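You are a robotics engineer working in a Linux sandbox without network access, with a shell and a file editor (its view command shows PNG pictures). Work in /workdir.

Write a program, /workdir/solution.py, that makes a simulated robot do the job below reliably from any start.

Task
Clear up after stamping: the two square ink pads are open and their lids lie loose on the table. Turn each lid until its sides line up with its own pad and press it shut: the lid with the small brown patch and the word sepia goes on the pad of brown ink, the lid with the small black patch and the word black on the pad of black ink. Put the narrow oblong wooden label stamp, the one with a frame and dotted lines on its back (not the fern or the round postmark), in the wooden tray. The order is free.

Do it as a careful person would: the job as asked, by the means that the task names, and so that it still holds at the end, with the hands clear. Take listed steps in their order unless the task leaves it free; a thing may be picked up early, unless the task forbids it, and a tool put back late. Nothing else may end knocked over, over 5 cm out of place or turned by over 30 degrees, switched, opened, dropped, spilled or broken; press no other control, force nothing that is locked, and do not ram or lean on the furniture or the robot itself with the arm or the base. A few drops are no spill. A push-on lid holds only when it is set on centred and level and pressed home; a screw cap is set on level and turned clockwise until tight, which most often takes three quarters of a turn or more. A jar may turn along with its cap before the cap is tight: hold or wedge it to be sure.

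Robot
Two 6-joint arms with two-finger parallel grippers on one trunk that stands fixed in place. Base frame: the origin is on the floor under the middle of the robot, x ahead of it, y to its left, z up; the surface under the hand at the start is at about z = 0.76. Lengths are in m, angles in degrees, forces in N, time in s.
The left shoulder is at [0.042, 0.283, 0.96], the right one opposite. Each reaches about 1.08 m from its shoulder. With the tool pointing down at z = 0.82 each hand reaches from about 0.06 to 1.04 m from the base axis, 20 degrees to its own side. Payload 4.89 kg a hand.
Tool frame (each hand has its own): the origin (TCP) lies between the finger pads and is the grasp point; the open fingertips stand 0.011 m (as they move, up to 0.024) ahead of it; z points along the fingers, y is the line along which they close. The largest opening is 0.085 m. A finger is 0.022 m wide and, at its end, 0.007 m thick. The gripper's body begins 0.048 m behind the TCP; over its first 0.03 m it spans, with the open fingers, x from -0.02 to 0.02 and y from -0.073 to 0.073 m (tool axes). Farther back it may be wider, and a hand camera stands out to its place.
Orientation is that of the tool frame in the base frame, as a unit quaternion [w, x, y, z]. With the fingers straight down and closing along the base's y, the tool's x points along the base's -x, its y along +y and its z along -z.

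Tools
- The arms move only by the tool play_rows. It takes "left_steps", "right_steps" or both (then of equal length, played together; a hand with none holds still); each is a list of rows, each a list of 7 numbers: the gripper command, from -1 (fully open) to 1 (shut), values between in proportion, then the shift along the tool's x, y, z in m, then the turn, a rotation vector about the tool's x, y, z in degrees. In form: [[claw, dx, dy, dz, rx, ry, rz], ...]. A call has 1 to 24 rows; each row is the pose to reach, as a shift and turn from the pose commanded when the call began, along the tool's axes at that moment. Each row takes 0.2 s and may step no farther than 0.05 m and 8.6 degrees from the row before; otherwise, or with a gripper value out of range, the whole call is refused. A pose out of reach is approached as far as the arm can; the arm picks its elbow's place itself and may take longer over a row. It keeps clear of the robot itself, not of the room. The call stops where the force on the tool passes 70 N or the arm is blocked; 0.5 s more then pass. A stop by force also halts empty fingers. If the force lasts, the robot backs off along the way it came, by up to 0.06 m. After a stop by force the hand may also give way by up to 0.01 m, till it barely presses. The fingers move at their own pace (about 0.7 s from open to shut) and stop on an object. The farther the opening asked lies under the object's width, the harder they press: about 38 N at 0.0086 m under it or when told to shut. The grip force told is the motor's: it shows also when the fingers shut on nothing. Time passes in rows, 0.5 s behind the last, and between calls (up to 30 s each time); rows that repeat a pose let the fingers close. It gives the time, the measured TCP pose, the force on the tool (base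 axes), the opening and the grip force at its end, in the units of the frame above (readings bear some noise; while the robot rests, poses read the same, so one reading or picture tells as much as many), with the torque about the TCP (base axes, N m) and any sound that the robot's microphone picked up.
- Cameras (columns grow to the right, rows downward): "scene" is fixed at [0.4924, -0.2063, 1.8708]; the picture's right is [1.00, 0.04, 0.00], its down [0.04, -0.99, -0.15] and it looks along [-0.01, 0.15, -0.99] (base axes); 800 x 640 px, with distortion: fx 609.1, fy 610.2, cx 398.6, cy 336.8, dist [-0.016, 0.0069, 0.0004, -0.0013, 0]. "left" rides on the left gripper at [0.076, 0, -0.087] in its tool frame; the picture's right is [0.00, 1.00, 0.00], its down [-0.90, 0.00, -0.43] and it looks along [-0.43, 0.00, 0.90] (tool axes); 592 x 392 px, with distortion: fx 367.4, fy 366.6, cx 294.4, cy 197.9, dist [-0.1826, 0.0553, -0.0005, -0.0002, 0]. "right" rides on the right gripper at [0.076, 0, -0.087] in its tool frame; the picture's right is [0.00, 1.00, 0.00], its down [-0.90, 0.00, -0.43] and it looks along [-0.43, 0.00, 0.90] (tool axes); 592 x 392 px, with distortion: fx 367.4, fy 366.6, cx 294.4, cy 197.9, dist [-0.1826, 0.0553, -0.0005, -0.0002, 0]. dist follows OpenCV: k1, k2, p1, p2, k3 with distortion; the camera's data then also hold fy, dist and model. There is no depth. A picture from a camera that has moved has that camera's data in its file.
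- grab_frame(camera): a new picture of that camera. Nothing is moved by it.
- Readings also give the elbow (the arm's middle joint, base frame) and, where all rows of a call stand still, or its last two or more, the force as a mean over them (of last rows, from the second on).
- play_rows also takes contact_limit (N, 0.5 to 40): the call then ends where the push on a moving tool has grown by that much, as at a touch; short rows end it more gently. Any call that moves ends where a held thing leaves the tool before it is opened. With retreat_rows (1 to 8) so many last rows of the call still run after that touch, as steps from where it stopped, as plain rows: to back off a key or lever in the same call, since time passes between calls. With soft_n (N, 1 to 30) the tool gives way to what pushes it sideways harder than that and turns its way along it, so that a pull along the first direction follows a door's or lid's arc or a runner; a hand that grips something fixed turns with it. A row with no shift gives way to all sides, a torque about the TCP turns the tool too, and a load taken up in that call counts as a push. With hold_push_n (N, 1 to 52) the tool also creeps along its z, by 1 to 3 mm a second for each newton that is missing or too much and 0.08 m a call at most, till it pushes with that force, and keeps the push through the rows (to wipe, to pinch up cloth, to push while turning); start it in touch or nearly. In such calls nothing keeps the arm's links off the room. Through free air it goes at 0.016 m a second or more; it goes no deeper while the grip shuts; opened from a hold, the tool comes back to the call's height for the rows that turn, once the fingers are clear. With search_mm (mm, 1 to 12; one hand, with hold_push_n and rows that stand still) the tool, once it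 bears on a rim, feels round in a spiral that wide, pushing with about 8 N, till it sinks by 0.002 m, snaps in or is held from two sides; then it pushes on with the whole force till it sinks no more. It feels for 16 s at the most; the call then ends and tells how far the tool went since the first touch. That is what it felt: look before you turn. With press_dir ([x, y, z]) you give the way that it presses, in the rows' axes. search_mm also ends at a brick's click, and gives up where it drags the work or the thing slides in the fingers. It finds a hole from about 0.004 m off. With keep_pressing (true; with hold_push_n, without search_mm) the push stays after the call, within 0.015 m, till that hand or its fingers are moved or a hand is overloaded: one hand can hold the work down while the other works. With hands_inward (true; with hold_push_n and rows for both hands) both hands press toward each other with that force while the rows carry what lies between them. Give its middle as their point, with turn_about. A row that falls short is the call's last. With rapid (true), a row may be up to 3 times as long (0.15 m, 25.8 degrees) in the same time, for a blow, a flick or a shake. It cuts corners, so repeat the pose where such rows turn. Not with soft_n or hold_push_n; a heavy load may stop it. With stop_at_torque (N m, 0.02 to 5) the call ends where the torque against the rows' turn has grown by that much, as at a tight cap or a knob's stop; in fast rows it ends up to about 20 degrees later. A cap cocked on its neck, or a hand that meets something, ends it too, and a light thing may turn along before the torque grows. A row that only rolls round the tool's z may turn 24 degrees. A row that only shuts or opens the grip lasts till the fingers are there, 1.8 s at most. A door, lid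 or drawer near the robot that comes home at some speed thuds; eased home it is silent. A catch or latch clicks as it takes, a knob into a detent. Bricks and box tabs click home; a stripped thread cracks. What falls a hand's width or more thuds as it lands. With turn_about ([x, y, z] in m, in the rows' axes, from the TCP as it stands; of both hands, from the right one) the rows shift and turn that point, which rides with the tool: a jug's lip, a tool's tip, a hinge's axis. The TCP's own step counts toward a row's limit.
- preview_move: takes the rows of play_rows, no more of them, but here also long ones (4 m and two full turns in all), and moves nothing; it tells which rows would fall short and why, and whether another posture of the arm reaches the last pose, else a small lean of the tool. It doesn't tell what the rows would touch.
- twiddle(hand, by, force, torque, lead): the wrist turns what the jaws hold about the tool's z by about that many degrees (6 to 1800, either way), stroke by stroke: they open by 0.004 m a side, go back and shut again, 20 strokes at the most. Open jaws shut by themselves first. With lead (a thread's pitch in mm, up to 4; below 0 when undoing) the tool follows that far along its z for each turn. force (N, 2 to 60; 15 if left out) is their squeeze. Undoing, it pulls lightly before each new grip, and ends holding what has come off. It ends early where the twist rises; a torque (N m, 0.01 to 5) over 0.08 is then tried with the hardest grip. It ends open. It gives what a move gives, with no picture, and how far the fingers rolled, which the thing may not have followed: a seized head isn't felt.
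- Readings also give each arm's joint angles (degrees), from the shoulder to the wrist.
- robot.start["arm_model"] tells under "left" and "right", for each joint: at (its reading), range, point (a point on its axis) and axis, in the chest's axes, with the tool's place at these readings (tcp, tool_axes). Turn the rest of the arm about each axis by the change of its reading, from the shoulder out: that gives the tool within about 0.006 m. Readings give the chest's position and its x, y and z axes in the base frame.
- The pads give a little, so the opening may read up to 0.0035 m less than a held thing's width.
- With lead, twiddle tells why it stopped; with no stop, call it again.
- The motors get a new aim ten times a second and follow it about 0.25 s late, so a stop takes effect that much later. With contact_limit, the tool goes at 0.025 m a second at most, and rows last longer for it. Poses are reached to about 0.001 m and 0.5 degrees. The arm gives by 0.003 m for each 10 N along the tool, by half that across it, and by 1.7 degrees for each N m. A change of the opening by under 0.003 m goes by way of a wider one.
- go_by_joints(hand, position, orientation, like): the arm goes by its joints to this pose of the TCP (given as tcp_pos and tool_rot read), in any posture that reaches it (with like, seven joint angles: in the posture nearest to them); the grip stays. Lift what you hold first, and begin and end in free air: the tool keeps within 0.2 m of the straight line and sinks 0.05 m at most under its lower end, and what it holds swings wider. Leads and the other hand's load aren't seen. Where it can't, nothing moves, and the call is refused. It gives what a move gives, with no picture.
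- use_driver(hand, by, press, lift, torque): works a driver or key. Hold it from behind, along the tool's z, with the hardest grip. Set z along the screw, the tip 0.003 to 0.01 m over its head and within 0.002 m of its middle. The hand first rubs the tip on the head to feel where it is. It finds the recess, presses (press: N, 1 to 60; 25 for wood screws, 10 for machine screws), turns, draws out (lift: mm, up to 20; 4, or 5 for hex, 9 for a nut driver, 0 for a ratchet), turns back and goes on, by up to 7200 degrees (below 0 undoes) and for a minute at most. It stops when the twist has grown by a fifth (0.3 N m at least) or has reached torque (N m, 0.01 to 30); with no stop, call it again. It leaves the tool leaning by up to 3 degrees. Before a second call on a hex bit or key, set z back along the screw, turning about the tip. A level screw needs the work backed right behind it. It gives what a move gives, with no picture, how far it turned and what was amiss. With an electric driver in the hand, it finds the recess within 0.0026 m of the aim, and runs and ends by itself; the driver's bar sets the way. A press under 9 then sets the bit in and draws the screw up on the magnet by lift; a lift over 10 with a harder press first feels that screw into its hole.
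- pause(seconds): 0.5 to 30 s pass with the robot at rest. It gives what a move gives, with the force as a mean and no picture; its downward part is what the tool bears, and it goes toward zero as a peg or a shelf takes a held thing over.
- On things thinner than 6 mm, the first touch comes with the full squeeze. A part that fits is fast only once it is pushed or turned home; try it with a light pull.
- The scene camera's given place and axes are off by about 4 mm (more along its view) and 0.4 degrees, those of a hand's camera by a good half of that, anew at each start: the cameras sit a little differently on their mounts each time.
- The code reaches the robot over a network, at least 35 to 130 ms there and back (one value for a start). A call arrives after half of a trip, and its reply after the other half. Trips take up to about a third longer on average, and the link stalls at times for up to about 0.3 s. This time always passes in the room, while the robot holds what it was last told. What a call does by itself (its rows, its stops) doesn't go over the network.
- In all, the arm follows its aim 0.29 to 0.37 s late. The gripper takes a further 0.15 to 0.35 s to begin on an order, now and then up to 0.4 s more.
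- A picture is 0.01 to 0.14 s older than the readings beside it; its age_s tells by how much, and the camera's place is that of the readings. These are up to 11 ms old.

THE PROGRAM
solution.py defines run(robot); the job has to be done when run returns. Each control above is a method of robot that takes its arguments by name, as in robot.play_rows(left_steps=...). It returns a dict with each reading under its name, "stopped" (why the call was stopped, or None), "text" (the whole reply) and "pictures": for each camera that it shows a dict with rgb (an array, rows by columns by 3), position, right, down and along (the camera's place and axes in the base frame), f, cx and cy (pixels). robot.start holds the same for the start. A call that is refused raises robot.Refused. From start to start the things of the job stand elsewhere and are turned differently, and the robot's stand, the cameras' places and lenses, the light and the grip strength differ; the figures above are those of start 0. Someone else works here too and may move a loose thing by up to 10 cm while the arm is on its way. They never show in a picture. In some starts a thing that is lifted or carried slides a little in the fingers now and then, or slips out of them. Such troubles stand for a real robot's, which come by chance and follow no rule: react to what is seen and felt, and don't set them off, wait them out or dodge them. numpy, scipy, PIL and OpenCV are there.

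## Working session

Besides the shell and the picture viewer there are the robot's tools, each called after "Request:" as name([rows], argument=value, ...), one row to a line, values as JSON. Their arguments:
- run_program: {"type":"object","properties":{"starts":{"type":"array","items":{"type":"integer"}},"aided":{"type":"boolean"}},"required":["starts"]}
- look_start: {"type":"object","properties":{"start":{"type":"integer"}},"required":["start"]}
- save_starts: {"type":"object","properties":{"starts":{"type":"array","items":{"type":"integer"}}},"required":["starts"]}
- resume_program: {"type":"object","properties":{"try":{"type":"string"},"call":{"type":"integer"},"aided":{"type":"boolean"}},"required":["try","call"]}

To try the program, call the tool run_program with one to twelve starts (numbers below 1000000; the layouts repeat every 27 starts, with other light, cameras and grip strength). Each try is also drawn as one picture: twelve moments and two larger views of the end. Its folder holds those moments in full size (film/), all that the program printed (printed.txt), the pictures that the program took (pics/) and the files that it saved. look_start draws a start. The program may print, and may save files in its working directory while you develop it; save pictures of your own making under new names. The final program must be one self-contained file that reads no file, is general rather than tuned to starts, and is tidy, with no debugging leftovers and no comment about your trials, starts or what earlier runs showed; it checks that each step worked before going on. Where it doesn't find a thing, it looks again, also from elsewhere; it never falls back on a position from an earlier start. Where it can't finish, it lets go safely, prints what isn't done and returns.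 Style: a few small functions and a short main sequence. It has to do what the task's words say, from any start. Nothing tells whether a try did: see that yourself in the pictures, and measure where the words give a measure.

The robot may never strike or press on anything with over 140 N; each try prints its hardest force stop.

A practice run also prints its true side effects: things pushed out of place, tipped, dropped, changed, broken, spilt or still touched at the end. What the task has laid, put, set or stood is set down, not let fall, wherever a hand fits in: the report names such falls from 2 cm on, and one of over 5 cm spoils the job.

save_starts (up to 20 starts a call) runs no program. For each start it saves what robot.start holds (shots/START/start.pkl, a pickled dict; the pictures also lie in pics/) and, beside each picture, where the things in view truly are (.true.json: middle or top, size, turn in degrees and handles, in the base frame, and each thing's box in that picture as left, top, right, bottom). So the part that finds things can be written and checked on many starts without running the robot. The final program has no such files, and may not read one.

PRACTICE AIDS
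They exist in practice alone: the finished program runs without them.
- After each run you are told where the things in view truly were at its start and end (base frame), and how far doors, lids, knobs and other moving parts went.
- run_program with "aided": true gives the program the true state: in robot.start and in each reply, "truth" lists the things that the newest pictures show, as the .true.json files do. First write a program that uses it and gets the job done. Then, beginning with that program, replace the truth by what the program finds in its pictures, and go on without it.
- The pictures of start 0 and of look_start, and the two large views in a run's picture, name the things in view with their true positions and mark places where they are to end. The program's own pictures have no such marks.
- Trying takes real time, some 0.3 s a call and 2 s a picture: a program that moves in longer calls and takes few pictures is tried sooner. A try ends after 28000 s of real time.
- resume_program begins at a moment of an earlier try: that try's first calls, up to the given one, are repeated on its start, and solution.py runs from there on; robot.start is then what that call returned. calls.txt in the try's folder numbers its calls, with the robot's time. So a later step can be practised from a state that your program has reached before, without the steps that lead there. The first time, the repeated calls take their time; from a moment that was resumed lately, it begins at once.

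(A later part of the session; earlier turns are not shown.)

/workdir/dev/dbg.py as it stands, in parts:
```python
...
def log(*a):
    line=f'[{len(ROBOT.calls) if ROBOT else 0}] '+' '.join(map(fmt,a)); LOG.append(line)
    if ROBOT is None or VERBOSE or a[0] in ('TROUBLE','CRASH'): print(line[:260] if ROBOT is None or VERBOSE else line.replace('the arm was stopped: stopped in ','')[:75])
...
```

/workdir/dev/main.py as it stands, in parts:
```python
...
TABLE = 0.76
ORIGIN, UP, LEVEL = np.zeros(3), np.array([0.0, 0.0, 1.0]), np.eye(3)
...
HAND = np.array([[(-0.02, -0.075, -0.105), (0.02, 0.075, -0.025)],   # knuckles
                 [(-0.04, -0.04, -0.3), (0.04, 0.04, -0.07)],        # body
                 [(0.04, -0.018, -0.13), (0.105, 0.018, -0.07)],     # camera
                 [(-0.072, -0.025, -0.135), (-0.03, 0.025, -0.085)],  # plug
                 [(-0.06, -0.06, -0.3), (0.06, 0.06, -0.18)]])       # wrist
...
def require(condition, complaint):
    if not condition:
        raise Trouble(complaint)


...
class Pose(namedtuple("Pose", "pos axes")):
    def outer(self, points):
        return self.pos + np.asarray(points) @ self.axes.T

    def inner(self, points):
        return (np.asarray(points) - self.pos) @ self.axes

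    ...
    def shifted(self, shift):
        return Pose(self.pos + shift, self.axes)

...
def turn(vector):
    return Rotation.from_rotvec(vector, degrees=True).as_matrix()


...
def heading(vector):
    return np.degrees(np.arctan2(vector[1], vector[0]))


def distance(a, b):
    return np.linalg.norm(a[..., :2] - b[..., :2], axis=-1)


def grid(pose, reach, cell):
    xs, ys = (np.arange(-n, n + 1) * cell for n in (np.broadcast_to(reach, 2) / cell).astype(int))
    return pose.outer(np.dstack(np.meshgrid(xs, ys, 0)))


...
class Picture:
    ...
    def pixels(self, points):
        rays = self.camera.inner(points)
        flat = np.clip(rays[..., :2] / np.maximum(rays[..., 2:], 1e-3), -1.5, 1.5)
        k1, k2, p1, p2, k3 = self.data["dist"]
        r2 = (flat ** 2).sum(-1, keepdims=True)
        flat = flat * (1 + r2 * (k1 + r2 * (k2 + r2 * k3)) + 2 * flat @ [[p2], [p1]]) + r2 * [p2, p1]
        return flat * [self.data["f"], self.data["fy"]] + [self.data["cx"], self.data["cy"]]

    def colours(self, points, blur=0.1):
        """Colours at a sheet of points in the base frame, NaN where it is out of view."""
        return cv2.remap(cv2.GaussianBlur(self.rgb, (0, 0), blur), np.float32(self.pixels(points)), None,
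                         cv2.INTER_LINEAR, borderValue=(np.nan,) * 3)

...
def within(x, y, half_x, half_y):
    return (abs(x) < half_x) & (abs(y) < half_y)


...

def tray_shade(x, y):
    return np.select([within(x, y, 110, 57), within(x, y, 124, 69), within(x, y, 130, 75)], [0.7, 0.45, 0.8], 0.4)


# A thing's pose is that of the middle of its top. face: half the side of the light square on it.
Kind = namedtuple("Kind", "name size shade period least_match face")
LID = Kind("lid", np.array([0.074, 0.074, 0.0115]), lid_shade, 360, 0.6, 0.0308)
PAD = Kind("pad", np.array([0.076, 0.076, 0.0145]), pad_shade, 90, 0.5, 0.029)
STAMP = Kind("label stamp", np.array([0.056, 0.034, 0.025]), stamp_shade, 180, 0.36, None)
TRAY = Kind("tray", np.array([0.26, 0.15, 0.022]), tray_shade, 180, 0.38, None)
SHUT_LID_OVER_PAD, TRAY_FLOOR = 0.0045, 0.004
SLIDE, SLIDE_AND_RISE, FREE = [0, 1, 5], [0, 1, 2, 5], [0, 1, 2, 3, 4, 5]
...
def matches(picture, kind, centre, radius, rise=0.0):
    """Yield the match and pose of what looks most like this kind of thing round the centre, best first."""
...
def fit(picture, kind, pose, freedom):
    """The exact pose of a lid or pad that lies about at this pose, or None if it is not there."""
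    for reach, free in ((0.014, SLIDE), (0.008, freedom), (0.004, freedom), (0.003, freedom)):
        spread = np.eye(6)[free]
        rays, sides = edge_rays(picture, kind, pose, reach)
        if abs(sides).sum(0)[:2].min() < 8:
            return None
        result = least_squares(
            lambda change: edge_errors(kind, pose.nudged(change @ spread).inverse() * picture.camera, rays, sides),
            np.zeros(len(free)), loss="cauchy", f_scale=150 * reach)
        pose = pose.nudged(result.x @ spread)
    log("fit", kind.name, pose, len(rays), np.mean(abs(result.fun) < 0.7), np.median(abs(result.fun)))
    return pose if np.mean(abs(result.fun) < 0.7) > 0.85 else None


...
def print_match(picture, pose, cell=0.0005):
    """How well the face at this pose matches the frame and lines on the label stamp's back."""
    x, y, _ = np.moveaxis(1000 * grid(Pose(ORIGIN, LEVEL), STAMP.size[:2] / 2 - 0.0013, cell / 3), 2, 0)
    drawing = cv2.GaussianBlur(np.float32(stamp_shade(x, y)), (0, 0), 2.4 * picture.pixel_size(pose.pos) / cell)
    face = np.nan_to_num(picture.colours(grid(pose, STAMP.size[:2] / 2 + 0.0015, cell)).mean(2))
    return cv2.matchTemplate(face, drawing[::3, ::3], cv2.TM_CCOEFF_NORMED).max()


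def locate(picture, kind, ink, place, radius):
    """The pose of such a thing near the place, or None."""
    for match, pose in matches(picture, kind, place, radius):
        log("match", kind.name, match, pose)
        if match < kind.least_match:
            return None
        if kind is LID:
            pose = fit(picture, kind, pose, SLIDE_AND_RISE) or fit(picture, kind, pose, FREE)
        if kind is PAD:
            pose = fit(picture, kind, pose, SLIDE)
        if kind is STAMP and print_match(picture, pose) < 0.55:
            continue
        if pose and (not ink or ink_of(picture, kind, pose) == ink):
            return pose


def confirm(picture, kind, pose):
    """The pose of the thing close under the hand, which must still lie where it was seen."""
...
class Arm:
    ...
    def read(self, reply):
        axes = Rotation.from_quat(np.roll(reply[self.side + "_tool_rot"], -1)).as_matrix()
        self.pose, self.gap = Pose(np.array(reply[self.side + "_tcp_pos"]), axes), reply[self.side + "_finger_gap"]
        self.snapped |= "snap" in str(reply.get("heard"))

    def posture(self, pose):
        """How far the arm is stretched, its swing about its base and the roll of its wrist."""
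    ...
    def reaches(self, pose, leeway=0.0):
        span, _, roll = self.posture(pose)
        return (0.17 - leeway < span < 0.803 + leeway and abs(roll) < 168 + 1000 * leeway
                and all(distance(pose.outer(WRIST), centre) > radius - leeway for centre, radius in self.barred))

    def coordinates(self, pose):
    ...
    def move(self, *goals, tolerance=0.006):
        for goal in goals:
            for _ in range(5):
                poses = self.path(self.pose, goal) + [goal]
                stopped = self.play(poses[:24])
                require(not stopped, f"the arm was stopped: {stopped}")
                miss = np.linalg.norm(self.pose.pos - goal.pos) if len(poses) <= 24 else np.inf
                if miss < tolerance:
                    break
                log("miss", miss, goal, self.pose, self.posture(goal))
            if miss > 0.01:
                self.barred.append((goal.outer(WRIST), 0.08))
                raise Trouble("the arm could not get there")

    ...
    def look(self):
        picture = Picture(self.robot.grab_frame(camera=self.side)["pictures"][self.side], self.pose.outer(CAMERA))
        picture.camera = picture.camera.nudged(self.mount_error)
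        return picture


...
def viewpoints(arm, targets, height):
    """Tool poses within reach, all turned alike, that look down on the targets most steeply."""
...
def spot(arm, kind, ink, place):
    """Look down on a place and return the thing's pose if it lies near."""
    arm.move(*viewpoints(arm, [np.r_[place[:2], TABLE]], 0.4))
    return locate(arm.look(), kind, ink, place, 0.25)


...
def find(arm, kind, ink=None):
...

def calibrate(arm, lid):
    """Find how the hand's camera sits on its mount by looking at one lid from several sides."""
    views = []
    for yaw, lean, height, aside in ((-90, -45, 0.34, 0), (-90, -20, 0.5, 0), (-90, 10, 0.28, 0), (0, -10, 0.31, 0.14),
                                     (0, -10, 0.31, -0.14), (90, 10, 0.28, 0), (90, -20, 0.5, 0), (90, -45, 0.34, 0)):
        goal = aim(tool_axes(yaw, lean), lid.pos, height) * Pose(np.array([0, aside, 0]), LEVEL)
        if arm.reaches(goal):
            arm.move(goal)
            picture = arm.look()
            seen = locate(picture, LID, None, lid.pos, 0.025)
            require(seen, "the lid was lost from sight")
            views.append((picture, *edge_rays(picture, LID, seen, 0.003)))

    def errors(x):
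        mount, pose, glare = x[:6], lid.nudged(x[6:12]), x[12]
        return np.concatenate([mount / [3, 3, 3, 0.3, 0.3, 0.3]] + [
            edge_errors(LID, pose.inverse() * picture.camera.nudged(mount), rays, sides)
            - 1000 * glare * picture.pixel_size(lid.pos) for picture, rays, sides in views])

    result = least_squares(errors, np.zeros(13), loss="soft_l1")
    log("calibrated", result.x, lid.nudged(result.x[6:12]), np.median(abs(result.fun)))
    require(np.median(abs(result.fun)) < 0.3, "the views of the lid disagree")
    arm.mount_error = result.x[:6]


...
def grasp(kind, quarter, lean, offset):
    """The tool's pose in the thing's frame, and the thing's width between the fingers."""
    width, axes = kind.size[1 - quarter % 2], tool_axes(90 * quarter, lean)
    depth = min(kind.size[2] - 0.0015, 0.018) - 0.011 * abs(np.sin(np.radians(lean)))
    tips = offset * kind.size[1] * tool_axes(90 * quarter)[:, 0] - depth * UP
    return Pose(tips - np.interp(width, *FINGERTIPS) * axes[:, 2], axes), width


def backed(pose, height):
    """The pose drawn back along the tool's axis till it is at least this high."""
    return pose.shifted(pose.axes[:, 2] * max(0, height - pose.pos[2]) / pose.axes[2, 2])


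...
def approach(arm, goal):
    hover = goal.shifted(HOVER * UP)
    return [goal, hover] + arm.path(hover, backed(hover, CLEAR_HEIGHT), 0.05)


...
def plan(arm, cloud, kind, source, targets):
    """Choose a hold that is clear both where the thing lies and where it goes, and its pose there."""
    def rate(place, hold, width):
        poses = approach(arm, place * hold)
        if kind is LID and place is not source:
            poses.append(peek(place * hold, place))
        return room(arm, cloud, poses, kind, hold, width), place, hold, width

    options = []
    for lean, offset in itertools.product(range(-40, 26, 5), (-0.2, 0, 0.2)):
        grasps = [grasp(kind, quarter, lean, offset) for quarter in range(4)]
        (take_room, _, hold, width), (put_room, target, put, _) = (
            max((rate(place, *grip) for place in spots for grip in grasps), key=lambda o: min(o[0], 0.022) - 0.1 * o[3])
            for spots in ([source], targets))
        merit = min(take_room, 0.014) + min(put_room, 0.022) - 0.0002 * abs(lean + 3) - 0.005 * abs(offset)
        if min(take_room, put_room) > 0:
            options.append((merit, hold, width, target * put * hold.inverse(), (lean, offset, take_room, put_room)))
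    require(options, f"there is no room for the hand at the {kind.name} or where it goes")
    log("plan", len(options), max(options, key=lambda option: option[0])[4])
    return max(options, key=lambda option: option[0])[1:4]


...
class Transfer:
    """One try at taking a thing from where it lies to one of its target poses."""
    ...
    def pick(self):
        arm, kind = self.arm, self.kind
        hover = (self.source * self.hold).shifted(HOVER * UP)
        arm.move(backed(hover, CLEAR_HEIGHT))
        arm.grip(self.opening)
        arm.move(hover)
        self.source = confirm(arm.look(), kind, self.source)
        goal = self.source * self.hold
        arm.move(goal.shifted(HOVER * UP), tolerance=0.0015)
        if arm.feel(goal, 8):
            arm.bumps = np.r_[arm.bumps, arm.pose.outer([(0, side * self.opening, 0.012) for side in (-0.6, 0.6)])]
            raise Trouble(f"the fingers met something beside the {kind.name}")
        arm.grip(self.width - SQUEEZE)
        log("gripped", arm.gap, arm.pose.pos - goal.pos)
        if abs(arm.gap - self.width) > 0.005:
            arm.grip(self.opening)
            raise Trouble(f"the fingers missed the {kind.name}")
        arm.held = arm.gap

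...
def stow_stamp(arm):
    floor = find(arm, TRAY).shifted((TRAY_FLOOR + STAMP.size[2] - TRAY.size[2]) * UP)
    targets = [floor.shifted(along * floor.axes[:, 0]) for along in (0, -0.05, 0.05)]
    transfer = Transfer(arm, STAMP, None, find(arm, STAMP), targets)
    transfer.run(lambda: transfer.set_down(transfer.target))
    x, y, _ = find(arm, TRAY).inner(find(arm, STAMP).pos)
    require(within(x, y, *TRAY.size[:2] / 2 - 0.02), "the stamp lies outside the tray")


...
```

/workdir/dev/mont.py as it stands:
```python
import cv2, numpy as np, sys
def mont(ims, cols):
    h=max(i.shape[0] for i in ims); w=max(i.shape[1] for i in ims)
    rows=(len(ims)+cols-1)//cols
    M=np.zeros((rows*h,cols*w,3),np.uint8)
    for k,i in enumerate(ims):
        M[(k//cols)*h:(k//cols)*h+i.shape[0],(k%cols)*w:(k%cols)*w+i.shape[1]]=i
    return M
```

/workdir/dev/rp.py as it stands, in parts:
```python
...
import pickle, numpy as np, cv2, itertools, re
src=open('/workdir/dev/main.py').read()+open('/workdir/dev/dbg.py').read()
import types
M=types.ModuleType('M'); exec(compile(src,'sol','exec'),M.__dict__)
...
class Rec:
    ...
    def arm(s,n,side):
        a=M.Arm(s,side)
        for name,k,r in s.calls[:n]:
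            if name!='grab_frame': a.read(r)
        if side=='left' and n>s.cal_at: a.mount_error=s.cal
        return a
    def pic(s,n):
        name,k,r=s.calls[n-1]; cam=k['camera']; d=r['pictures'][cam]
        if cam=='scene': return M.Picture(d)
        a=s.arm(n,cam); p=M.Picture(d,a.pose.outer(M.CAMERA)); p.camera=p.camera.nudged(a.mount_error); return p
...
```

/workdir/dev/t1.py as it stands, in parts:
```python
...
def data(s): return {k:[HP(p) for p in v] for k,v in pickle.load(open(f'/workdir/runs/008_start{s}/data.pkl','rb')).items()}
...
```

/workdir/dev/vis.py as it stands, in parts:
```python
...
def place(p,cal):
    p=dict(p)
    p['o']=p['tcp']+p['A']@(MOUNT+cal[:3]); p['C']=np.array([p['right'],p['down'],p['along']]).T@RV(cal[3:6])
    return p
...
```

Request:
run_program(starts=[60,67,73], aided=true)

```text
start 60: the program ran to its end; ended at 143 s after 76 calls; force stops 0; side effects: none; picture: runs/017_start60/film.png
truly, at the start (base frame, m): label rubber stamp middle [0.295, 0.053, 0.772], turned -56.0 degrees; paper tray top [0.374, -0.161, 0.765], turned 149.0 degrees; ink pad middle [0.919, 0.118, 0.769], turned -92.0 degrees; ink pad middle [0.932, -0.005, 0.769], turned -169.0 degrees; dotted paper strip middle [0.669, 0.241, 0.763]; catalogue page middle [0.741, 0.249, 0.763]; music paper slip middle [0.585, -0.19, 0.763]; kraft tag middle [0.74, 0.575, 0.763]; pen cap middle [0.666, -0.11, 0.768], turned 87.0 degrees; floral pocket blank middle [0.6, 0.585, 0.762]; felt pen middle [0.602, -0.106, 0.77], turned 87.0 degrees; heat tool power key middle [0.648, -0.38, 0.805], slid to -0.0 (shut 0.0, open 0.002); mechanical pencil middle [0.648, -0.095, 0.768], turned -5.0 degrees; binder clip jaw middle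 [0.898, 0.428, 0.772], turned to -0.0 degrees (shut 0.0, open 30.0); binder clip middle [0.903, 0.431, 0.768], turned -152.0 degrees; heat tool middle [0.656, -0.38, 0.782], turned 180.0 degrees
truly, at the end (base frame, m): label rubber stamp middle [0.329, 0.121, 0.772], turned -55.0 degrees; paper tray top [0.374, -0.161, 0.765], turned 149.0 degrees; ink pad middle [0.919, 0.118, 0.769], turned -92.0 degrees; ink pad middle [0.932, -0.005, 0.769], turned -169.0 degrees; ink pad lid middle [0.4, 0.07, 0.766], turned -125.0 degrees; punch lever middle [0.569, 0.73, 0.834], turned to -0.0 degrees (shut 0.0, open 17.0); ink pad lid middle [0.56, 0.1, 0.768], turned -55.0 degrees; floral pocket blank middle [0.6, 0.585, 0.762]; lever tag punch middle [0.595, 0.73, 0.788], turned -90.0 degrees; wooden tray middle [0.374, -0.161, 0.772], turned 149.0 degrees; bone folder middle [0.614, -0.035, 0.765], turned -155.0 degrees; dotted paper strip middle [0.669, 0.241, 0.763]; felt pen middle [0.602, -0.106, 0.77], turned 87.0 degrees; scoring stylus middle [0.676, 0.031, 0.767], turned -167.0 degrees
truly, parts that move: heat tool power key slides from 0 (shut) to 2 (open) mm: -0 at the start, -0 to -0 on the way, -0 at the end; binder clip jaw turns from 0 (shut) to 30 (open) degrees: -0 at the start, -0 to -0 on the way, -0 at the end; punch lever turns from 0 (shut) to 17 (open) degrees: -0 at the start, -0 to -0 on the way, -0 at the end
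gap 0.0418
gap 0.0422
gap 0.042
gap 0.0417
[76] CRASH
Traceback (most recent call last):
  File "solution.py", line 769, in run
    try: _run(ROBOT)
         ~~~~^^^^^^^
  File "solution.py", line 810, in _run
    t2, s2 = h_roll(arm, top*Pose(ORIGIN, turn(90*UP)), (0.034, 0.056, 0.025), 82, dest, dz); h_views(arm, t2.pos, 'end')
             ~~~~~~^^^^^^^^^^^^^^^^^^^^^^^^^^^^^^^^^^^^^^^^^^^^^^^^^^^^^^^^^^^^^^^^^^^^^^^^^
  File "solution.py", line 791, in h_roll
    a, b, width, c2, ax = best
    ^^^^^^^^^^^^^^^^^^^
TypeError: cannot unpack non-iterable NoneType object

start 67: the program ran to its end; ended at 163 s after 86 calls; force stops 0; side effects: label stamp tipped; picture: runs/017_start67/film.png
truly, at the start (base frame, m): label rubber stamp middle [0.289, 0.047, 0.772], turned 77.0 degrees; paper tray top [0.358, -0.229, 0.765], turned 80.0 degrees; ink pad middle [0.879, 0.103, 0.769], turned 156.0 degrees; ink pad middle [0.898, -0.012, 0.769], turned -85.0 degrees; dotted paper strip middle [0.669, 0.241, 0.763]; catalogue page middle [0.741, 0.249, 0.763]; music paper slip middle [0.585, -0.19, 0.763]; heat tool power key middle [0.648, -0.38, 0.805], slid to -0.0 (shut 0.0, open 0.002); felt pen middle [0.602, -0.106, 0.77], turned 87.0 degrees; pen cap middle [0.666, -0.11, 0.768], turned 87.0 degrees; heat tool middle [0.656, -0.38, 0.782], turned 180.0 degrees; mechanical pencil middle [0.648, -0.095, 0.768], turned -5.0 degrees; ink pad lid middle [0.56, 0.1, 0.768], turned -55.0 degrees; glue stopper pin middle [0.787, 0.083, 0.771], turned -102.0 degrees; scoring stylus middle [0.676, 0.031, 0.767], turned -167.0 degrees; kraft trade card middle [0.904, 0.217, 0.763]
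truly, at the end (base frame, m): label rubber stamp middle [0.332, 0.047, 0.772], turned 133.0 degrees; paper tray top [0.358, -0.229, 0.765], turned 80.0 degrees; ink pad middle [0.879, 0.103, 0.769], turned 156.0 degrees; ink pad middle [0.898, -0.012, 0.769], turned -85.0 degrees; ink pad lid middle [0.402, 0.072, 0.766], turned -127.0 degrees; floral pocket blank middle [0.6, 0.585, 0.762]; ink pad lid middle [0.56, 0.1, 0.768], turned -55.0 degrees
truly, parts that move: heat tool power key slides from 0 (shut) to 2 (open) mm: -0 at the start, -0 to -0 on the way, -0 at the end
gap 0.0562
gap 0.056
gap 0.0421
gap 0.0417
[86] CRASH
Traceback (most recent call last):
  File "solution.py", line 769, in run
    try: _run(ROBOT)
         ~~~~^^^^^^^
  File "solution.py", line 809, in _run
    top = find(arm, STAMP).shifted(dz*UP)
          ~~~~^^^^^^^^^^^^
  File "solution.py", line 427, in find
    pose = spot(arm, kind, ink, place)
  File "solution.py", line 409, in spot
    arm.move(*viewpoints(arm, [np.r_[place[:2], TABLE]], 0.4))
    ~~~~~~~~^^^^^^^^^^^^^^^^^^^^^^^^^^^^^^^^^^^^^^^^^^^^^^^^^^
  File "solution.py", line 368, in move
    raise Trouble("the arm could not get there")
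<run_path>.Trouble: the arm could not get there

start 73: the program ran to its end; ended at 135 s after 74 calls; force stops 0; side effects: none; picture: runs/017_start73/film.png
truly, at the start (base frame, m): label rubber stamp middle [0.227, 0.098, 0.772], turned -32.0 degrees; paper tray top [0.327, -0.143, 0.764], turned -172.0 degrees; ink pad middle [0.869, 0.168, 0.769], turned -92.0 degrees; ink pad middle [0.868, 0.047, 0.769], turned 12.0 degrees; catalogue page middle [0.691, 0.299, 0.763]; dotted paper strip middle [0.619, 0.291, 0.763]; heat tool power key middle [0.598, -0.33, 0.805], slid to -0.0 (shut 0.0, open 0.002); binder clip jaw middle [0.848, 0.478, 0.772], turned to -0.0 degrees (shut 0.0, open 30.0); binder clip middle [0.853, 0.481, 0.768], turned -152.0 degrees; music paper slip middle [0.535, -0.14, 0.763]; heat tool middle [0.606, -0.33, 0.782], turned 180.0 degrees; paper hinge middle [0.89, 0.4, 0.763]; kraft trade card middle [0.854, 0.267, 0.763]; felt pen middle [0.552, -0.056, 0.77], turned 87.0 degrees; pen cap middle [0.616, -0.06, 0.768], turned 87.0 degrees; kraft tag middle [0.69, 0.625, 0.763]
truly, at the end (base frame, m): label rubber stamp middle [0.226, 0.093, 0.772], turned -33.0 degrees; paper tray top [0.327, -0.143, 0.764], turned -172.0 degrees; ink pad middle [0.869, 0.168, 0.769], turned -92.0 degrees; ink pad middle [0.868, 0.047, 0.769], turned 12.0 degrees; ink pad lid middle [0.35, 0.12, 0.766], turned -125.0 degrees; punch lever middle [0.519, 0.78, 0.834], turned to -0.0 degrees (shut 0.0, open 17.0); floral pocket blank middle [0.55, 0.635, 0.762]; ink pad lid middle [0.51, 0.15, 0.768], turned -55.0 degrees; wooden tray middle [0.327, -0.143, 0.771], turned -172.0 degrees; lever tag punch middle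 [0.545, 0.78, 0.788], turned -90.0 degrees; kraft tag middle [0.69, 0.625, 0.763]; bone folder middle [0.564, 0.015, 0.765], turned -155.0 degrees; felt pen middle [0.552, -0.056, 0.77], turned 87.0 degrees
truly, parts that move: heat tool power key slides from 0 (shut) to 2 (open) mm: -0 at the start, -0 to -0 on the way, -0 at the end; binder clip jaw turns from 0 (shut) to 30 (open) degrees: -0 at the start, -0 to -0 on the way, -0 at the end; punch lever turns from 0 (shut) to 17 (open) degrees: -0 at the start, -0 to -0 on the way, -0 at the end
gap 0.0565
gap 0.0561
gap 0.056
gap 0.0559
[74] CRASH
Traceback (most recent call last):
  File "solution.py", line 769, in run
    try: _run(ROBOT)
         ~~~~^^^^^^^
  File "solution.py", line 810, in _run
    t2, s2 = h_roll(arm, top*Pose(ORIGIN, turn(90*UP)), (0.034, 0.056, 0.025), 82, dest, dz); h_views(arm, t2.pos, 'end')
             ~~~~~~^^^^^^^^^^^^^^^^^^^^^^^^^^^^^^^^^^^^^^^^^^^^^^^^^^^^^^^^^^^^^^^^^^^^^^^^^
  File "solution.py", line 791, in h_roll
    a, b, width, c2, ax = best
    ^^^^^^^^^^^^^^^^^^^
TypeError: cannot unpack non-iterable NoneType object
```

```bash
cd /workdir/dev; grep -E "view|miss|reply" ../runs/017_start67/log.txt | grep -v "miss inf" | cut -c1-190;  grep -E "view" ../runs/017_start73/log.txt | cut -c1-150; python - <<'E'
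from rp import *
ims=[]
for name in ('017_start67','017_start73'):
    R=Rec(name)
    for m in re.finditer(r'\[(\d+)\] view (\w+) \[\(\[(.*?)\]',R.log):
        p=R.pic(int(m[1])); u,v=p.pixels(np.array(m[3].split(','),float)).astype(int)
        im=cv2.resize(p.data['rgb'][v-50:v+50,u-50:u+50,::-1],None,fx=2,fy=2,interpolation=cv2.INTER_CUBIC); cv2.putText(im,m[2],(5,22),0,0.6,(0,255,0),1); ims.append(im)
cv2.imwrite('m1.png',mont(ims,8))
R=Rec('017_start67'); print(R.calls[-1][2]['text'][:900])
E
```

```text
[18] reply stopped in row 10 (right hand): the force on the tool changed by as mu None
[23] view side [([0.279, 0.046, 0.777], 78.0, 90)]
[25] view side [([0.279, 0.046, 0.777], 78.0, 90)]
[32] reply stopped in row 2 (right hand): the held thing left the tool; the comma None
[32] miss 0.025 (0.2701 0.0484 0.8445 | -12.0 -37.0 -180.0) (0.2940 0.0434 0.8479 | -12.0 33.6 -179.9) (0.391 66.832 103.885)
[35] reply stopped in row 13 (right hand): the force on the tool changed by as mu None
[40] view back []
[42] view back []
[56] view side2 [([0.332, 0.047, 0.772], 133.0, 180)]
[58] view side2 [([0.332, 0.047, 0.772], 133.0, 180)]
[72] view up [([0.332, 0.047, 0.772], 133.0, 180)]
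[74] view up [([0.332, 0.047, 0.772], 133.0, 180)]
[82] miss 0.013 (0.2426 0.1487 1.0520 | 15.0 -20.0 180.0) (0.2493 0.1378 1.0526 | 11.2 -20.1 180.0) (0.533 65.453 131.306)
[83] miss 0.013 (0.2426 0.1487 1.0520 | 15.0 -20.0 180.0) (0.2496 0.1376 1.0527 | 11.1 -20.1 -180.0) (0.533 65.453 131.306)
[84] miss 0.013 (0.2426 0.1487 1.0520 | 15.0 -20.0 180.0) (0.2496 0.1376 1.0527 | 11.1 -20.1 -180.0) (0.533 65.453 131.306)
[85] miss 0.013 (0.2426 0.1487 1.0520 | 15.0 -20.0 180.0) (0.2496 0.1376 1.0527 | 11.1 -20.1 -180.0) (0.533 65.453 131.306)
[86] miss 0.013 (0.2426 0.1487 1.0520 | 15.0 -20.0 180.0) (0.2496 0.1376 1.0527 | 11.1 -20.1 -180.0) (0.533 65.453 131.306)
[22] view side [([0.225, 0.093, 0.777], -32.0, 90)]
[24] view side [([0.225, 0.093, 0.777], -32.0, 90)]
[38] view back [([0.229, 0.097, 0.772], -33.0, 180)]
[40] view back [([0.229, 0.097, 0.772], -33.0, 180)]
[54] view side2 [([0.227, 0.095, 0.777], -33.0, 90)]
[56] view side2 [([0.227, 0.095, 0.777], -33.0, 90)]
[70] view up [([0.226, 0.093, 0.772], -33.0, 0)]
[72] view up [([0.226, 0.093, 0.772], -33.0, 0)]
time_s: 162.9
left_tcp_pos: [0.4161, 0.5808, 1.1014]
left_tool_rot: [0.0, 0.0, 1.0, 0.0]
left_ft_force: [0.0, -0.6, 0.9]
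left_ft_torque: [0.03, 0.0, 0.0]
left_finger_gap: 0.085
left_grasp_force: 0.0
left_joint angles: [-44.4, -17.0, 0.0, 110.4, 93.4, 90.0, -44.4]
left_elbow: [-0.0237, 0.3267, 1.3646]
right_tcp_pos: [0.2496, 0.1376, 1.0527]
right_tool_rot: [-0.017, 0.98, 0.095, 0.174]
right_ft_force: [0.0, 0.4, 0.1]
right_ft_torque: [-0.03, -0.06, 0.02]
right_finger_gap: 0.0852
right_grasp_force: 0.1
right_joint angles: [64.7, 8.8, 0.0, 99.2, 120.3, 106.0, -128.2]
right_elbow: [0.082, -0.359, 1.3768]
right hand out of reach, approached as far as the arm can: row 1 (row 1: the arm would meet the other arm; short by 0.013 m and 4.0 degrees)
right joints allow a turn about the tool's z of: [300.0, -40.0]
chest position: [0.0, 0.0, 0.9601]
chest axes: [[1.0, 0.0, 0.0], [0.0, 1.0, 0.0], [0.0, 
```

View /workdir/dev/m1.png

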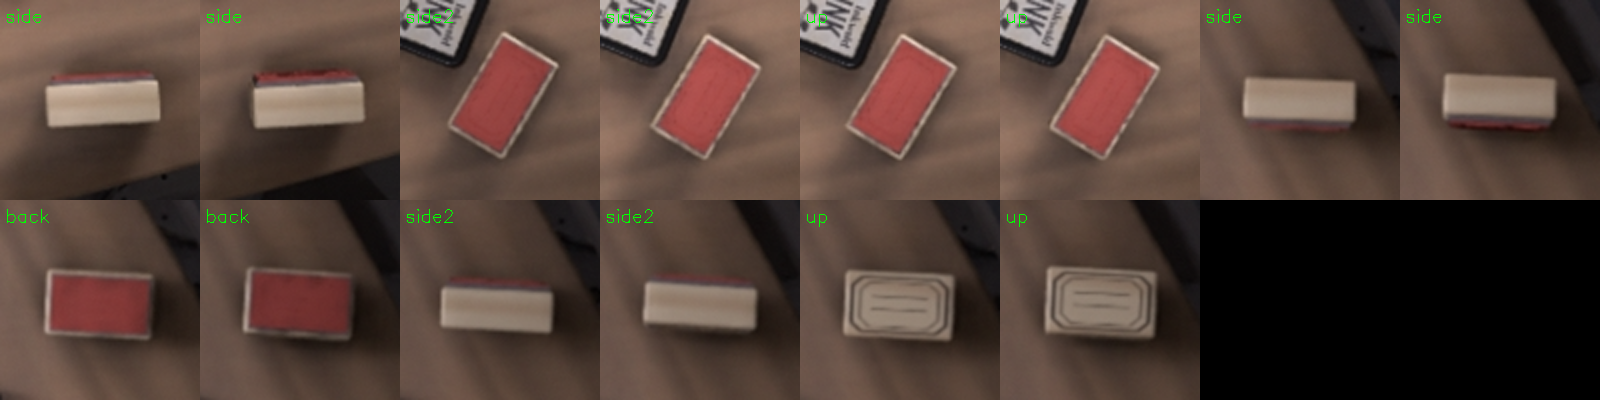

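```bash
cd /workdir/dev; python - <<'E'
s=open('/workdir/dev/main.py').read()
def rep(a,b):
    global s
    assert s.count(a)==1,a
    s=s.replace(a,b)
rep('''def tray_shade(x, y):''','''def side_shade(x, y, half=28):
    return np.select([within(x, y + 2.5, half, 10), within(x, y, half - 2, 12.5)], [0.85, 0.3], 0.45)


def end_shade(x, y):
    return side_shade(x, y, 17)


def rubber_shade(x, y):
    return np.select([within(x, y, 26, 15), within(x, y, 28, 17)], [0.35, 0.75], 0.45)


def tray_shade(x, y):''')
rep('''# A thing's pose is that of the middle of its top. face: half the side of the light square on it.
Kind = namedtuple("Kind", "name size shade period least_match face")''','''# A thing's pose is that of the middle of its top. face: half the side of the light square on it.
# roll: how far a tumbled stamp is tipped toward its own y, so that it settles on its next face.
Kind = namedtuple("Kind", "name size shade period least_match face roll", defaults=(None, 0))''')
rep("stamp_shade, 180, 0.36, None)","stamp_shade, 180, 0.36)")
rep("tray_shade, 180, 0.38, None)\n","""tray_shade, 180, 0.38)
UPTURNED = STAMP._replace(shade=rubber_shade, roll=70)
ON_SIDE = UPTURNED._replace(size=STAMP.size[[0, 2, 1]], shade=side_shade, period=360)
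ON_END = ON_SIDE._replace(size=STAMP.size[[1, 2, 0]], shade=end_shade)
""")
rep('''def locate(picture, kind, ink, place, radius):''','''def rubber_match(picture, kind, pose):
    """How much redder than the rest of the picture it is all along where a tumbled stamp shows its rubber."""
    def redness(colours):
        return (colours[..., 0] + 5) * (colours[..., 2] + 5) / (colours[..., 1] + 5) ** 2

    edges = (-0.01, 0.01) if kind is UPTURNED else (0.012,)
    strips = [grid(Pose(pose.outer([0, y, 0]), pose.axes), (0.4 * kind.size[0], 0.004), 0.001) for y in edges]
    return np.min([redness(picture.colours(strip, 1)).max(0) for strip in strips]) / np.median(redness(picture.rgb))


def locate(picture, kind, ink, place, radius):''')
rep('''        if kind is STAMP and print_match(picture, pose) < 0.55:
            continue
''','''        if kind is STAMP and print_match(picture, pose) < 0.55:
            continue
        if kind.roll: log("rubber", rubber_match(picture, kind, pose))
        if kind.roll and not rubber_match(picture, kind, pose) > 1.2:
            continue
''')
rep('''        span, _, roll = self.posture(pose)
        return (0.17 - leeway < span < 0.803 + leeway and abs(roll) < 168 + 1000 * leeway
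''','''        span, _, roll = self.posture(pose)
        lowest = pose.pos[2] + (HAND * pose.axes[2]).min(1).sum(1).min()
        return (0.17 - leeway < span < 0.803 + leeway and abs(roll) < 168 + 1000 * leeway and lowest > TABLE + 0.014
''')
rep("if miss > 0.01:","if miss > max(0.01, tolerance):")
rep("arm.move(*viewpoints(arm, [np.r_[place[:2], TABLE]], 0.4))","arm.move(*viewpoints(arm, [np.r_[place[:2], TABLE]], 0.4), tolerance=0.03)")
rep('''def calibrate(arm, lid):''','''def find_tumbled(arm):
    """How and where the stamp lies if it has tumbled over near where the hand left it, else None."""
    last = arm.last_seen.get((STAMP.name, None))
    for kind in (UPTURNED, ON_SIDE, ON_END) if last else ():
        pose = spot(arm, kind, None, last.pos)
        pose = pose and spot(arm, kind, None, pose.pos)
        if pose:
            return kind, pose


def calibrate(arm, lid):''')
rep('''def backed(pose, height):''','''def resting(kind, floor):
    """The pose in which the thing is set down on this spot of a floor."""
    axes = floor.axes @ turn([-kind.roll, 0, 0])
    return Pose(floor.pos + abs(axes[2]) @ kind.size / 2 * UP + kind.size[2] / 2 * axes[:, 2], axes)


def backed(pose, height):''')
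rep('''        poses = approach(arm, place * hold)
''','''        poses = approach(arm, place * hold) if arm.reaches(place * hold) else [place * hold]
''')
rep('''    for lean, offset in itertools.product(range(-40, 26, 5), (-0.2, 0, 0.2)):
        grasps = [grasp(kind, quarter, lean, offset) for quarter in range(4)]
''','''    alike = [(1,), (3,)] if kind.roll else [range(4)]
    for lean, offset, quarters in itertools.product(range(-40, 26, 5), (-0.2, 0, 0.2), alike):
        grasps = [grasp(kind, quarter, lean, offset) for quarter in quarters]
''')
rep('''        self.source = confirm(arm.look(), kind, self.source)
''','''        if not kind.roll:
            self.source = confirm(arm.look(), kind, self.source)
''')
rep('''    floor = find(arm, TRAY).shifted((TRAY_FLOOR + STAMP.size[2] - TRAY.size[2]) * UP)
    targets = [floor.shifted(along * floor.axes[:, 0]) for along in (0, -0.05, 0.05)]
    transfer = Transfer(arm, STAMP, None, find(arm, STAMP), targets)
''','''    floor = find(arm, TRAY).shifted((TRAY_FLOOR - TRAY.size[2]) * UP)
    kind, stamp = find_tumbled(arm) or (STAMP, find(arm, STAMP))
    targets = [resting(kind, floor * Pose(np.array([along, 0, 0]), turn(yaw * UP)))
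               for along in (0, -0.05, 0.05) for yaw in (range(0, 360, 90) if kind.roll else [0])]
    transfer = Transfer(arm, kind, None, stamp, targets)
''')
rep('''    x, y, _ = find(arm, TRAY).inner(find(arm, STAMP).pos)
''','''    require(kind is not UPTURNED, "the stamp still lies on its side")
    x, y, _ = find(arm, TRAY).inner(find(arm, STAMP).pos)
''')
rep("> 0.85 else None","> 0.8 else None")
open('/workdir/dev/main.py','w').write(s)
E
cat > t14.py <<'E'
from rp import *
import sys,time
M.log=lambda *a:None
def show_(p,at,tag):
    line=tag
    for nm in ('UPTURNED','ON_SIDE','ON_END'):
        k=getattr(M,nm); g=M.matches(p,k,at,0.25); line+=' |'+nm[:5]
        for _ in range(2):
            s,q=next(g); line+=' %s%.2f/%.2f'%('*' if M.distance(q.pos,at)<0.02 else '',s,M.rubber_match(p,k,q))
            if M.distance(q.pos,at)<0.02: line+='(%d,%d,%d)'%(*(1000*(q.pos-at)[:2]),M.heading(q.axes[:,0]))
    print(line,flush=True)
for name in sys.argv[1:]:
    R=Rec(name)
    for m in re.finditer(r'\[(\d+)\] view (\w+) \[\(\[(.*?)\], ([-\d.]+), (\d+)',R.log):
        show_(R.pic(int(m[1])),np.array(m[3].split(','),float),f'{name[4:]} {m[1]} z{m[3][-3:]} y{m[4]} t{m[5]}')
    if name=='016_start76':
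        for n in (51,54,58,60,62): show_(R.pic(n),np.array([0.42,-0.152,0.777]),str(n))
E
time python t14.py 017_start67 017_start73 016_start76
```

```text
start67 23 z777 y78.0 t90 |UPTUR 0.47/1.04 0.47/0.92 |ON_SI *0.89/1.01(-1,0,78) 0.78/1.02 |ON_EN *0.87/1.00(-2,-9,78) 0.81/1.01
start67 25 z777 y78.0 t90 |UPTUR 0.57/0.99 0.50/1.03 |ON_SI *0.86/1.01(-3,-1,78) 0.79/1.05 |ON_EN *0.83/1.01(0,-7,78) 0.79/0.99
start67 56 z772 y133.0 t180 |UPTUR *0.65/1.87(2,-1,135) 0.48/0.92 |ON_SI 0.79/1.04 0.78/1.04 |ON_EN 0.79/1.02 0.78/1.04
start67 58 z772 y133.0 t180 |UPTUR *0.61/1.86(2,-1,135) 0.51/1.04 |ON_SI 0.81/1.05 0.81/1.05 |ON_EN 0.82/1.01 0.80/1.05
start67 72 z772 y133.0 t180 |UPTUR *0.64/1.87(2,-1,135) 0.49/0.92 |ON_SI 0.79/1.01 0.79/1.01 |ON_EN 0.82/1.01 0.80/1.02
start67 74 z772 y133.0 t180 |UPTUR *0.65/1.85(2,-1,132) 0.52/1.05 |ON_SI 0.80/1.04 0.79/1.04 |ON_EN 0.80/1.01 0.78/1.05
start73 22 z777 y-32.0 t90 |UPTUR 0.50/0.90 0.46/1.01 |ON_SI 0.83/1.01 0.80/1.01 |ON_EN 0.80/1.01 0.80/1.02
start73 24 z777 y-32.0 t90 |UPTUR 0.55/0.92 0.47/0.95 |ON_SI 0.80/1.01 0.79/1.01 |ON_EN 0.81/0.99 0.79/1.02
start73 38 z772 y-33.0 t180 |UPTUR 0.49/0.88 0.46/0.92 |ON_SI 0.82/0.99 0.81/0.99 |ON_EN 0.81/1.02 0.81/1.03
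start73 40 z772 y-33.0 t180 |UPTUR 0.54/0.91 0.47/0.95 |ON_SI 0.82/1.01 0.82/0.98 |ON_EN 0.82/0.98 *0.80/0.96(4,14,-36)
start73 54 z777 y-33.0 t90 |UPTUR 0.49/0.90 0.46/0.94 |ON_SI 0.81/1.00 0.81/1.00 |ON_EN 0.82/1.02 0.82/0.97
start73 56 z777 y-33.0 t90 |UPTUR 0.53/0.92 0.47/0.95 |ON_SI *0.83/0.96(5,5,-36) 0.81/0.99 |ON_EN 0.81/0.99 *0.80/0.96(0,10,-36)
start73 70 z772 y-33.0 t0 |UPTUR 0.49/0.90 0.46/0.98 |ON_SI 0.82/1.02 0.81/1.02 |ON_EN 0.81/1.02 0.81/0.99
start73 72 z772 y-33.0 t0 |UPTUR 0.53/0.91 0.47/0.95 |ON_SI 0.83/1.02 0.83/0.99 |ON_EN 0.81/0.99 0.80/1.00
51 |UPTUR 0.51/0.91 0.44/1.03 |ON_SI *0.85/1.01(0,-6,-120) 0.82/1.03 |ON_EN 0.82/1.06 0.82/1.08
54 |UPTUR 0.46/1.00 0.45/1.03 |ON_SI *0.81/0.99(2,-7,-120) 0.78/1.02 |ON_EN 0.83/1.02 0.80/1.02
58 |UPTUR 0.51/0.90 0.45/1.01 |ON_SI 0.81/1.05 0.78/1.02 |ON_EN 0.80/1.05 0.79/1.03
60 |UPTUR 0.47/1.00 0.45/1.07 |ON_SI *0.85/0.99(1,-6,-120) 0.84/1.11 |ON_EN 0.79/nan 0.79/1.07
62 |UPTUR 0.54/0.92 0.46/1.03 |ON_SI *0.87/1.01(0,-4,-120) 0.81/nan |ON_EN *0.81/1.01(-6,-17,-120) 0.78/nan
real	3m46.630s
user	3m5.174s
sys	0m15.606s
```

```bash
cd /workdir/dev; python - <<'E'
from rp import *
cases=[]
for name in ('017_start67','017_start73'):
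    R=Rec(name)
    for m in re.finditer(r'\[(\d+)\] view (\w+) \[\(\[(.*?)\], ([-\d.]+), (\d+)',R.log):
        p=R.pic(int(m[1])); cases.append((p.data,tuple(p.camera),np.array(m[3].split(','),float),float(m[4]),int(m[5])))
R=Rec('016_start76')
for n in (51,54,58,60,62): p=R.pic(n); cases.append((p.data,tuple(p.camera),np.array([0.42,-0.152,0.777]),-121,90))
pickle.dump(cases,open('tumbled.pkl','wb'))
ims=[]
for i in (0,1,2,6,7,8,10,11,14,16):
    d,cam,at,yaw,tilt=cases[i]; p=M.Picture(d); p.camera=M.Pose(*cam)
    c=np.nan_to_num(p.colours(M.grid(M.Pose(np.r_[at[:2],0.794],M.turn(yaw*M.UP)),0.04,0.0005)))+5
    a=np.log(c[...,0]*c[...,2]/c[...,1]**2); b=np.log(c[...,0]/c[...,1])
    f=lambda x,lo,hi: cv2.applyColorMap(np.uint8(np.clip((x-lo)/(hi-lo),0,1)*255),cv2.COLORMAP_TURBO)
    ims.append(np.vstack([np.uint8(np.clip(c,0,255))[...,::-1],f(a,-0.1,0.7),f(b,0,1)]))
    print(i,a[:,60:100].mean(1)[40:122:4].round(2)); print('  ',b[:,60:100].mean(1)[40:122:4].round(2))
cv2.imwrite('m1.png',np.hstack(ims))
E
```

```text
0 [ 0.07  0.08  0.28  0.49  0.25  0.03  0.    0.01  0.   -0.   -0.01 -0.01 -0.01 -0.01 -0.    0.    0.06  0.09  0.1   0.09  0.08]
   [0.24 0.25 0.43 0.52 0.24 0.1  0.11 0.13 0.14 0.15 0.15 0.13 0.12 0.11 0.11 0.14 0.23 0.22 0.23 0.23 0.23]
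1 [ 0.1   0.4   0.73  0.54  0.22  0.03  0.    0.   -0.   -0.01 -0.01 -0.01 -0.   -0.   -0.    0.01  0.07  0.09  0.1   0.1   0.09]
   [0.27 0.53 0.8  0.54 0.22 0.11 0.12 0.12 0.14 0.15 0.15 0.13 0.12 0.12 0.11 0.15 0.25 0.24 0.25 0.25 0.25]
2 [0.1  0.09 0.08 0.38 0.68 0.71 0.7  0.71 0.71 0.73 0.7  0.7  0.73 0.71 0.7  0.72 0.67 0.33 0.03 0.04 0.08]
   [0.21 0.22 0.19 0.45 0.72 0.75 0.74 0.75 0.75 0.77 0.75 0.75 0.77 0.75 0.74 0.76 0.71 0.39 0.13 0.2  0.21]
6 [ 0.08  0.08  0.08  0.07  0.03  0.02  0.01  0.01  0.01  0.01  0.   -0.    0.    0.01  0.05  0.26  0.47  0.31  0.11  0.09  0.09]
   [0.24 0.23 0.23 0.23 0.19 0.16 0.16 0.15 0.14 0.13 0.12 0.11 0.12 0.13 0.15 0.25 0.48 0.43 0.26 0.24 0.24]
7 [0.07 0.08 0.08 0.08 0.07 0.03 0.02 0.02 0.01 0.01 0.01 0.01 0.01 0.02 0.03 0.14 0.45 0.68 0.54 0.13 0.08]
   [0.24 0.25 0.24 0.24 0.23 0.17 0.17 0.16 0.15 0.13 0.12 0.12 0.12 0.13 0.14 0.17 0.41 0.7  0.71 0.31 0.26]
8 [0.07 0.06 0.05 0.13 0.51 0.73 0.75 0.73 0.75 0.75 0.75 0.74 0.75 0.74 0.73 0.76 0.74 0.53 0.14 0.07 0.09]
   [0.23 0.23 0.19 0.21 0.54 0.75 0.77 0.76 0.77 0.78 0.78 0.77 0.79 0.78 0.77 0.78 0.76 0.56 0.22 0.22 0.24]
10 [ 0.08  0.07  0.08  0.11  0.35  0.49  0.22  0.03  0.01  0.01  0.01  0.02  0.02  0.01 -0.   -0.    0.01  0.03  0.08  0.1   0.08]
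   [0.24 0.23 0.23 0.27 0.46 0.48 0.21 0.11 0.12 0.13 0.15 0.16 0.16 0.13 0.12 0.11 0.12 0.19 0.25 0.25 0.24]
11 [0.07 0.06 0.07 0.08 0.2  0.44 0.3  0.05 0.01 0.01 0.02 0.02 0.02 0.01 0.01 0.   0.01 0.02 0.06 0.09 0.08]
   [0.24 0.24 0.24 0.24 0.34 0.48 0.28 0.12 0.11 0.13 0.15 0.16 0.15 0.13 0.12 0.12 0.13 0.17 0.22 0.27 0.25]
14 [ 0.1   0.12  0.36  0.53  0.33  0.06 -0.02 -0.03 -0.03 -0.03 -0.03 -0.04 -0.04 -0.03 -0.03  0.01  0.07  0.1   0.11  0.12  0.14]
   [0.25 0.27 0.5  0.56 0.3  0.11 0.07 0.07 0.08 0.1  0.09 0.07 0.05 0.04 0.04 0.07 0.19 0.2  0.17 0.14 0.11]
16 [ 0.09  0.11  0.24  0.49  0.37  0.08 -0.02 -0.04 -0.03 -0.04 -0.04 -0.04 -0.04 -0.04 -0.03 -0.02 -0.01  0.01  0.07  0.08  0.07]
   [0.24 0.24 0.38 0.55 0.35 0.12 0.07 0.07 0.09 0.1  0.09 0.07 0.05 0.04 0.04 0.05 0.1  0.14 0.24 0.24 0.24]
```

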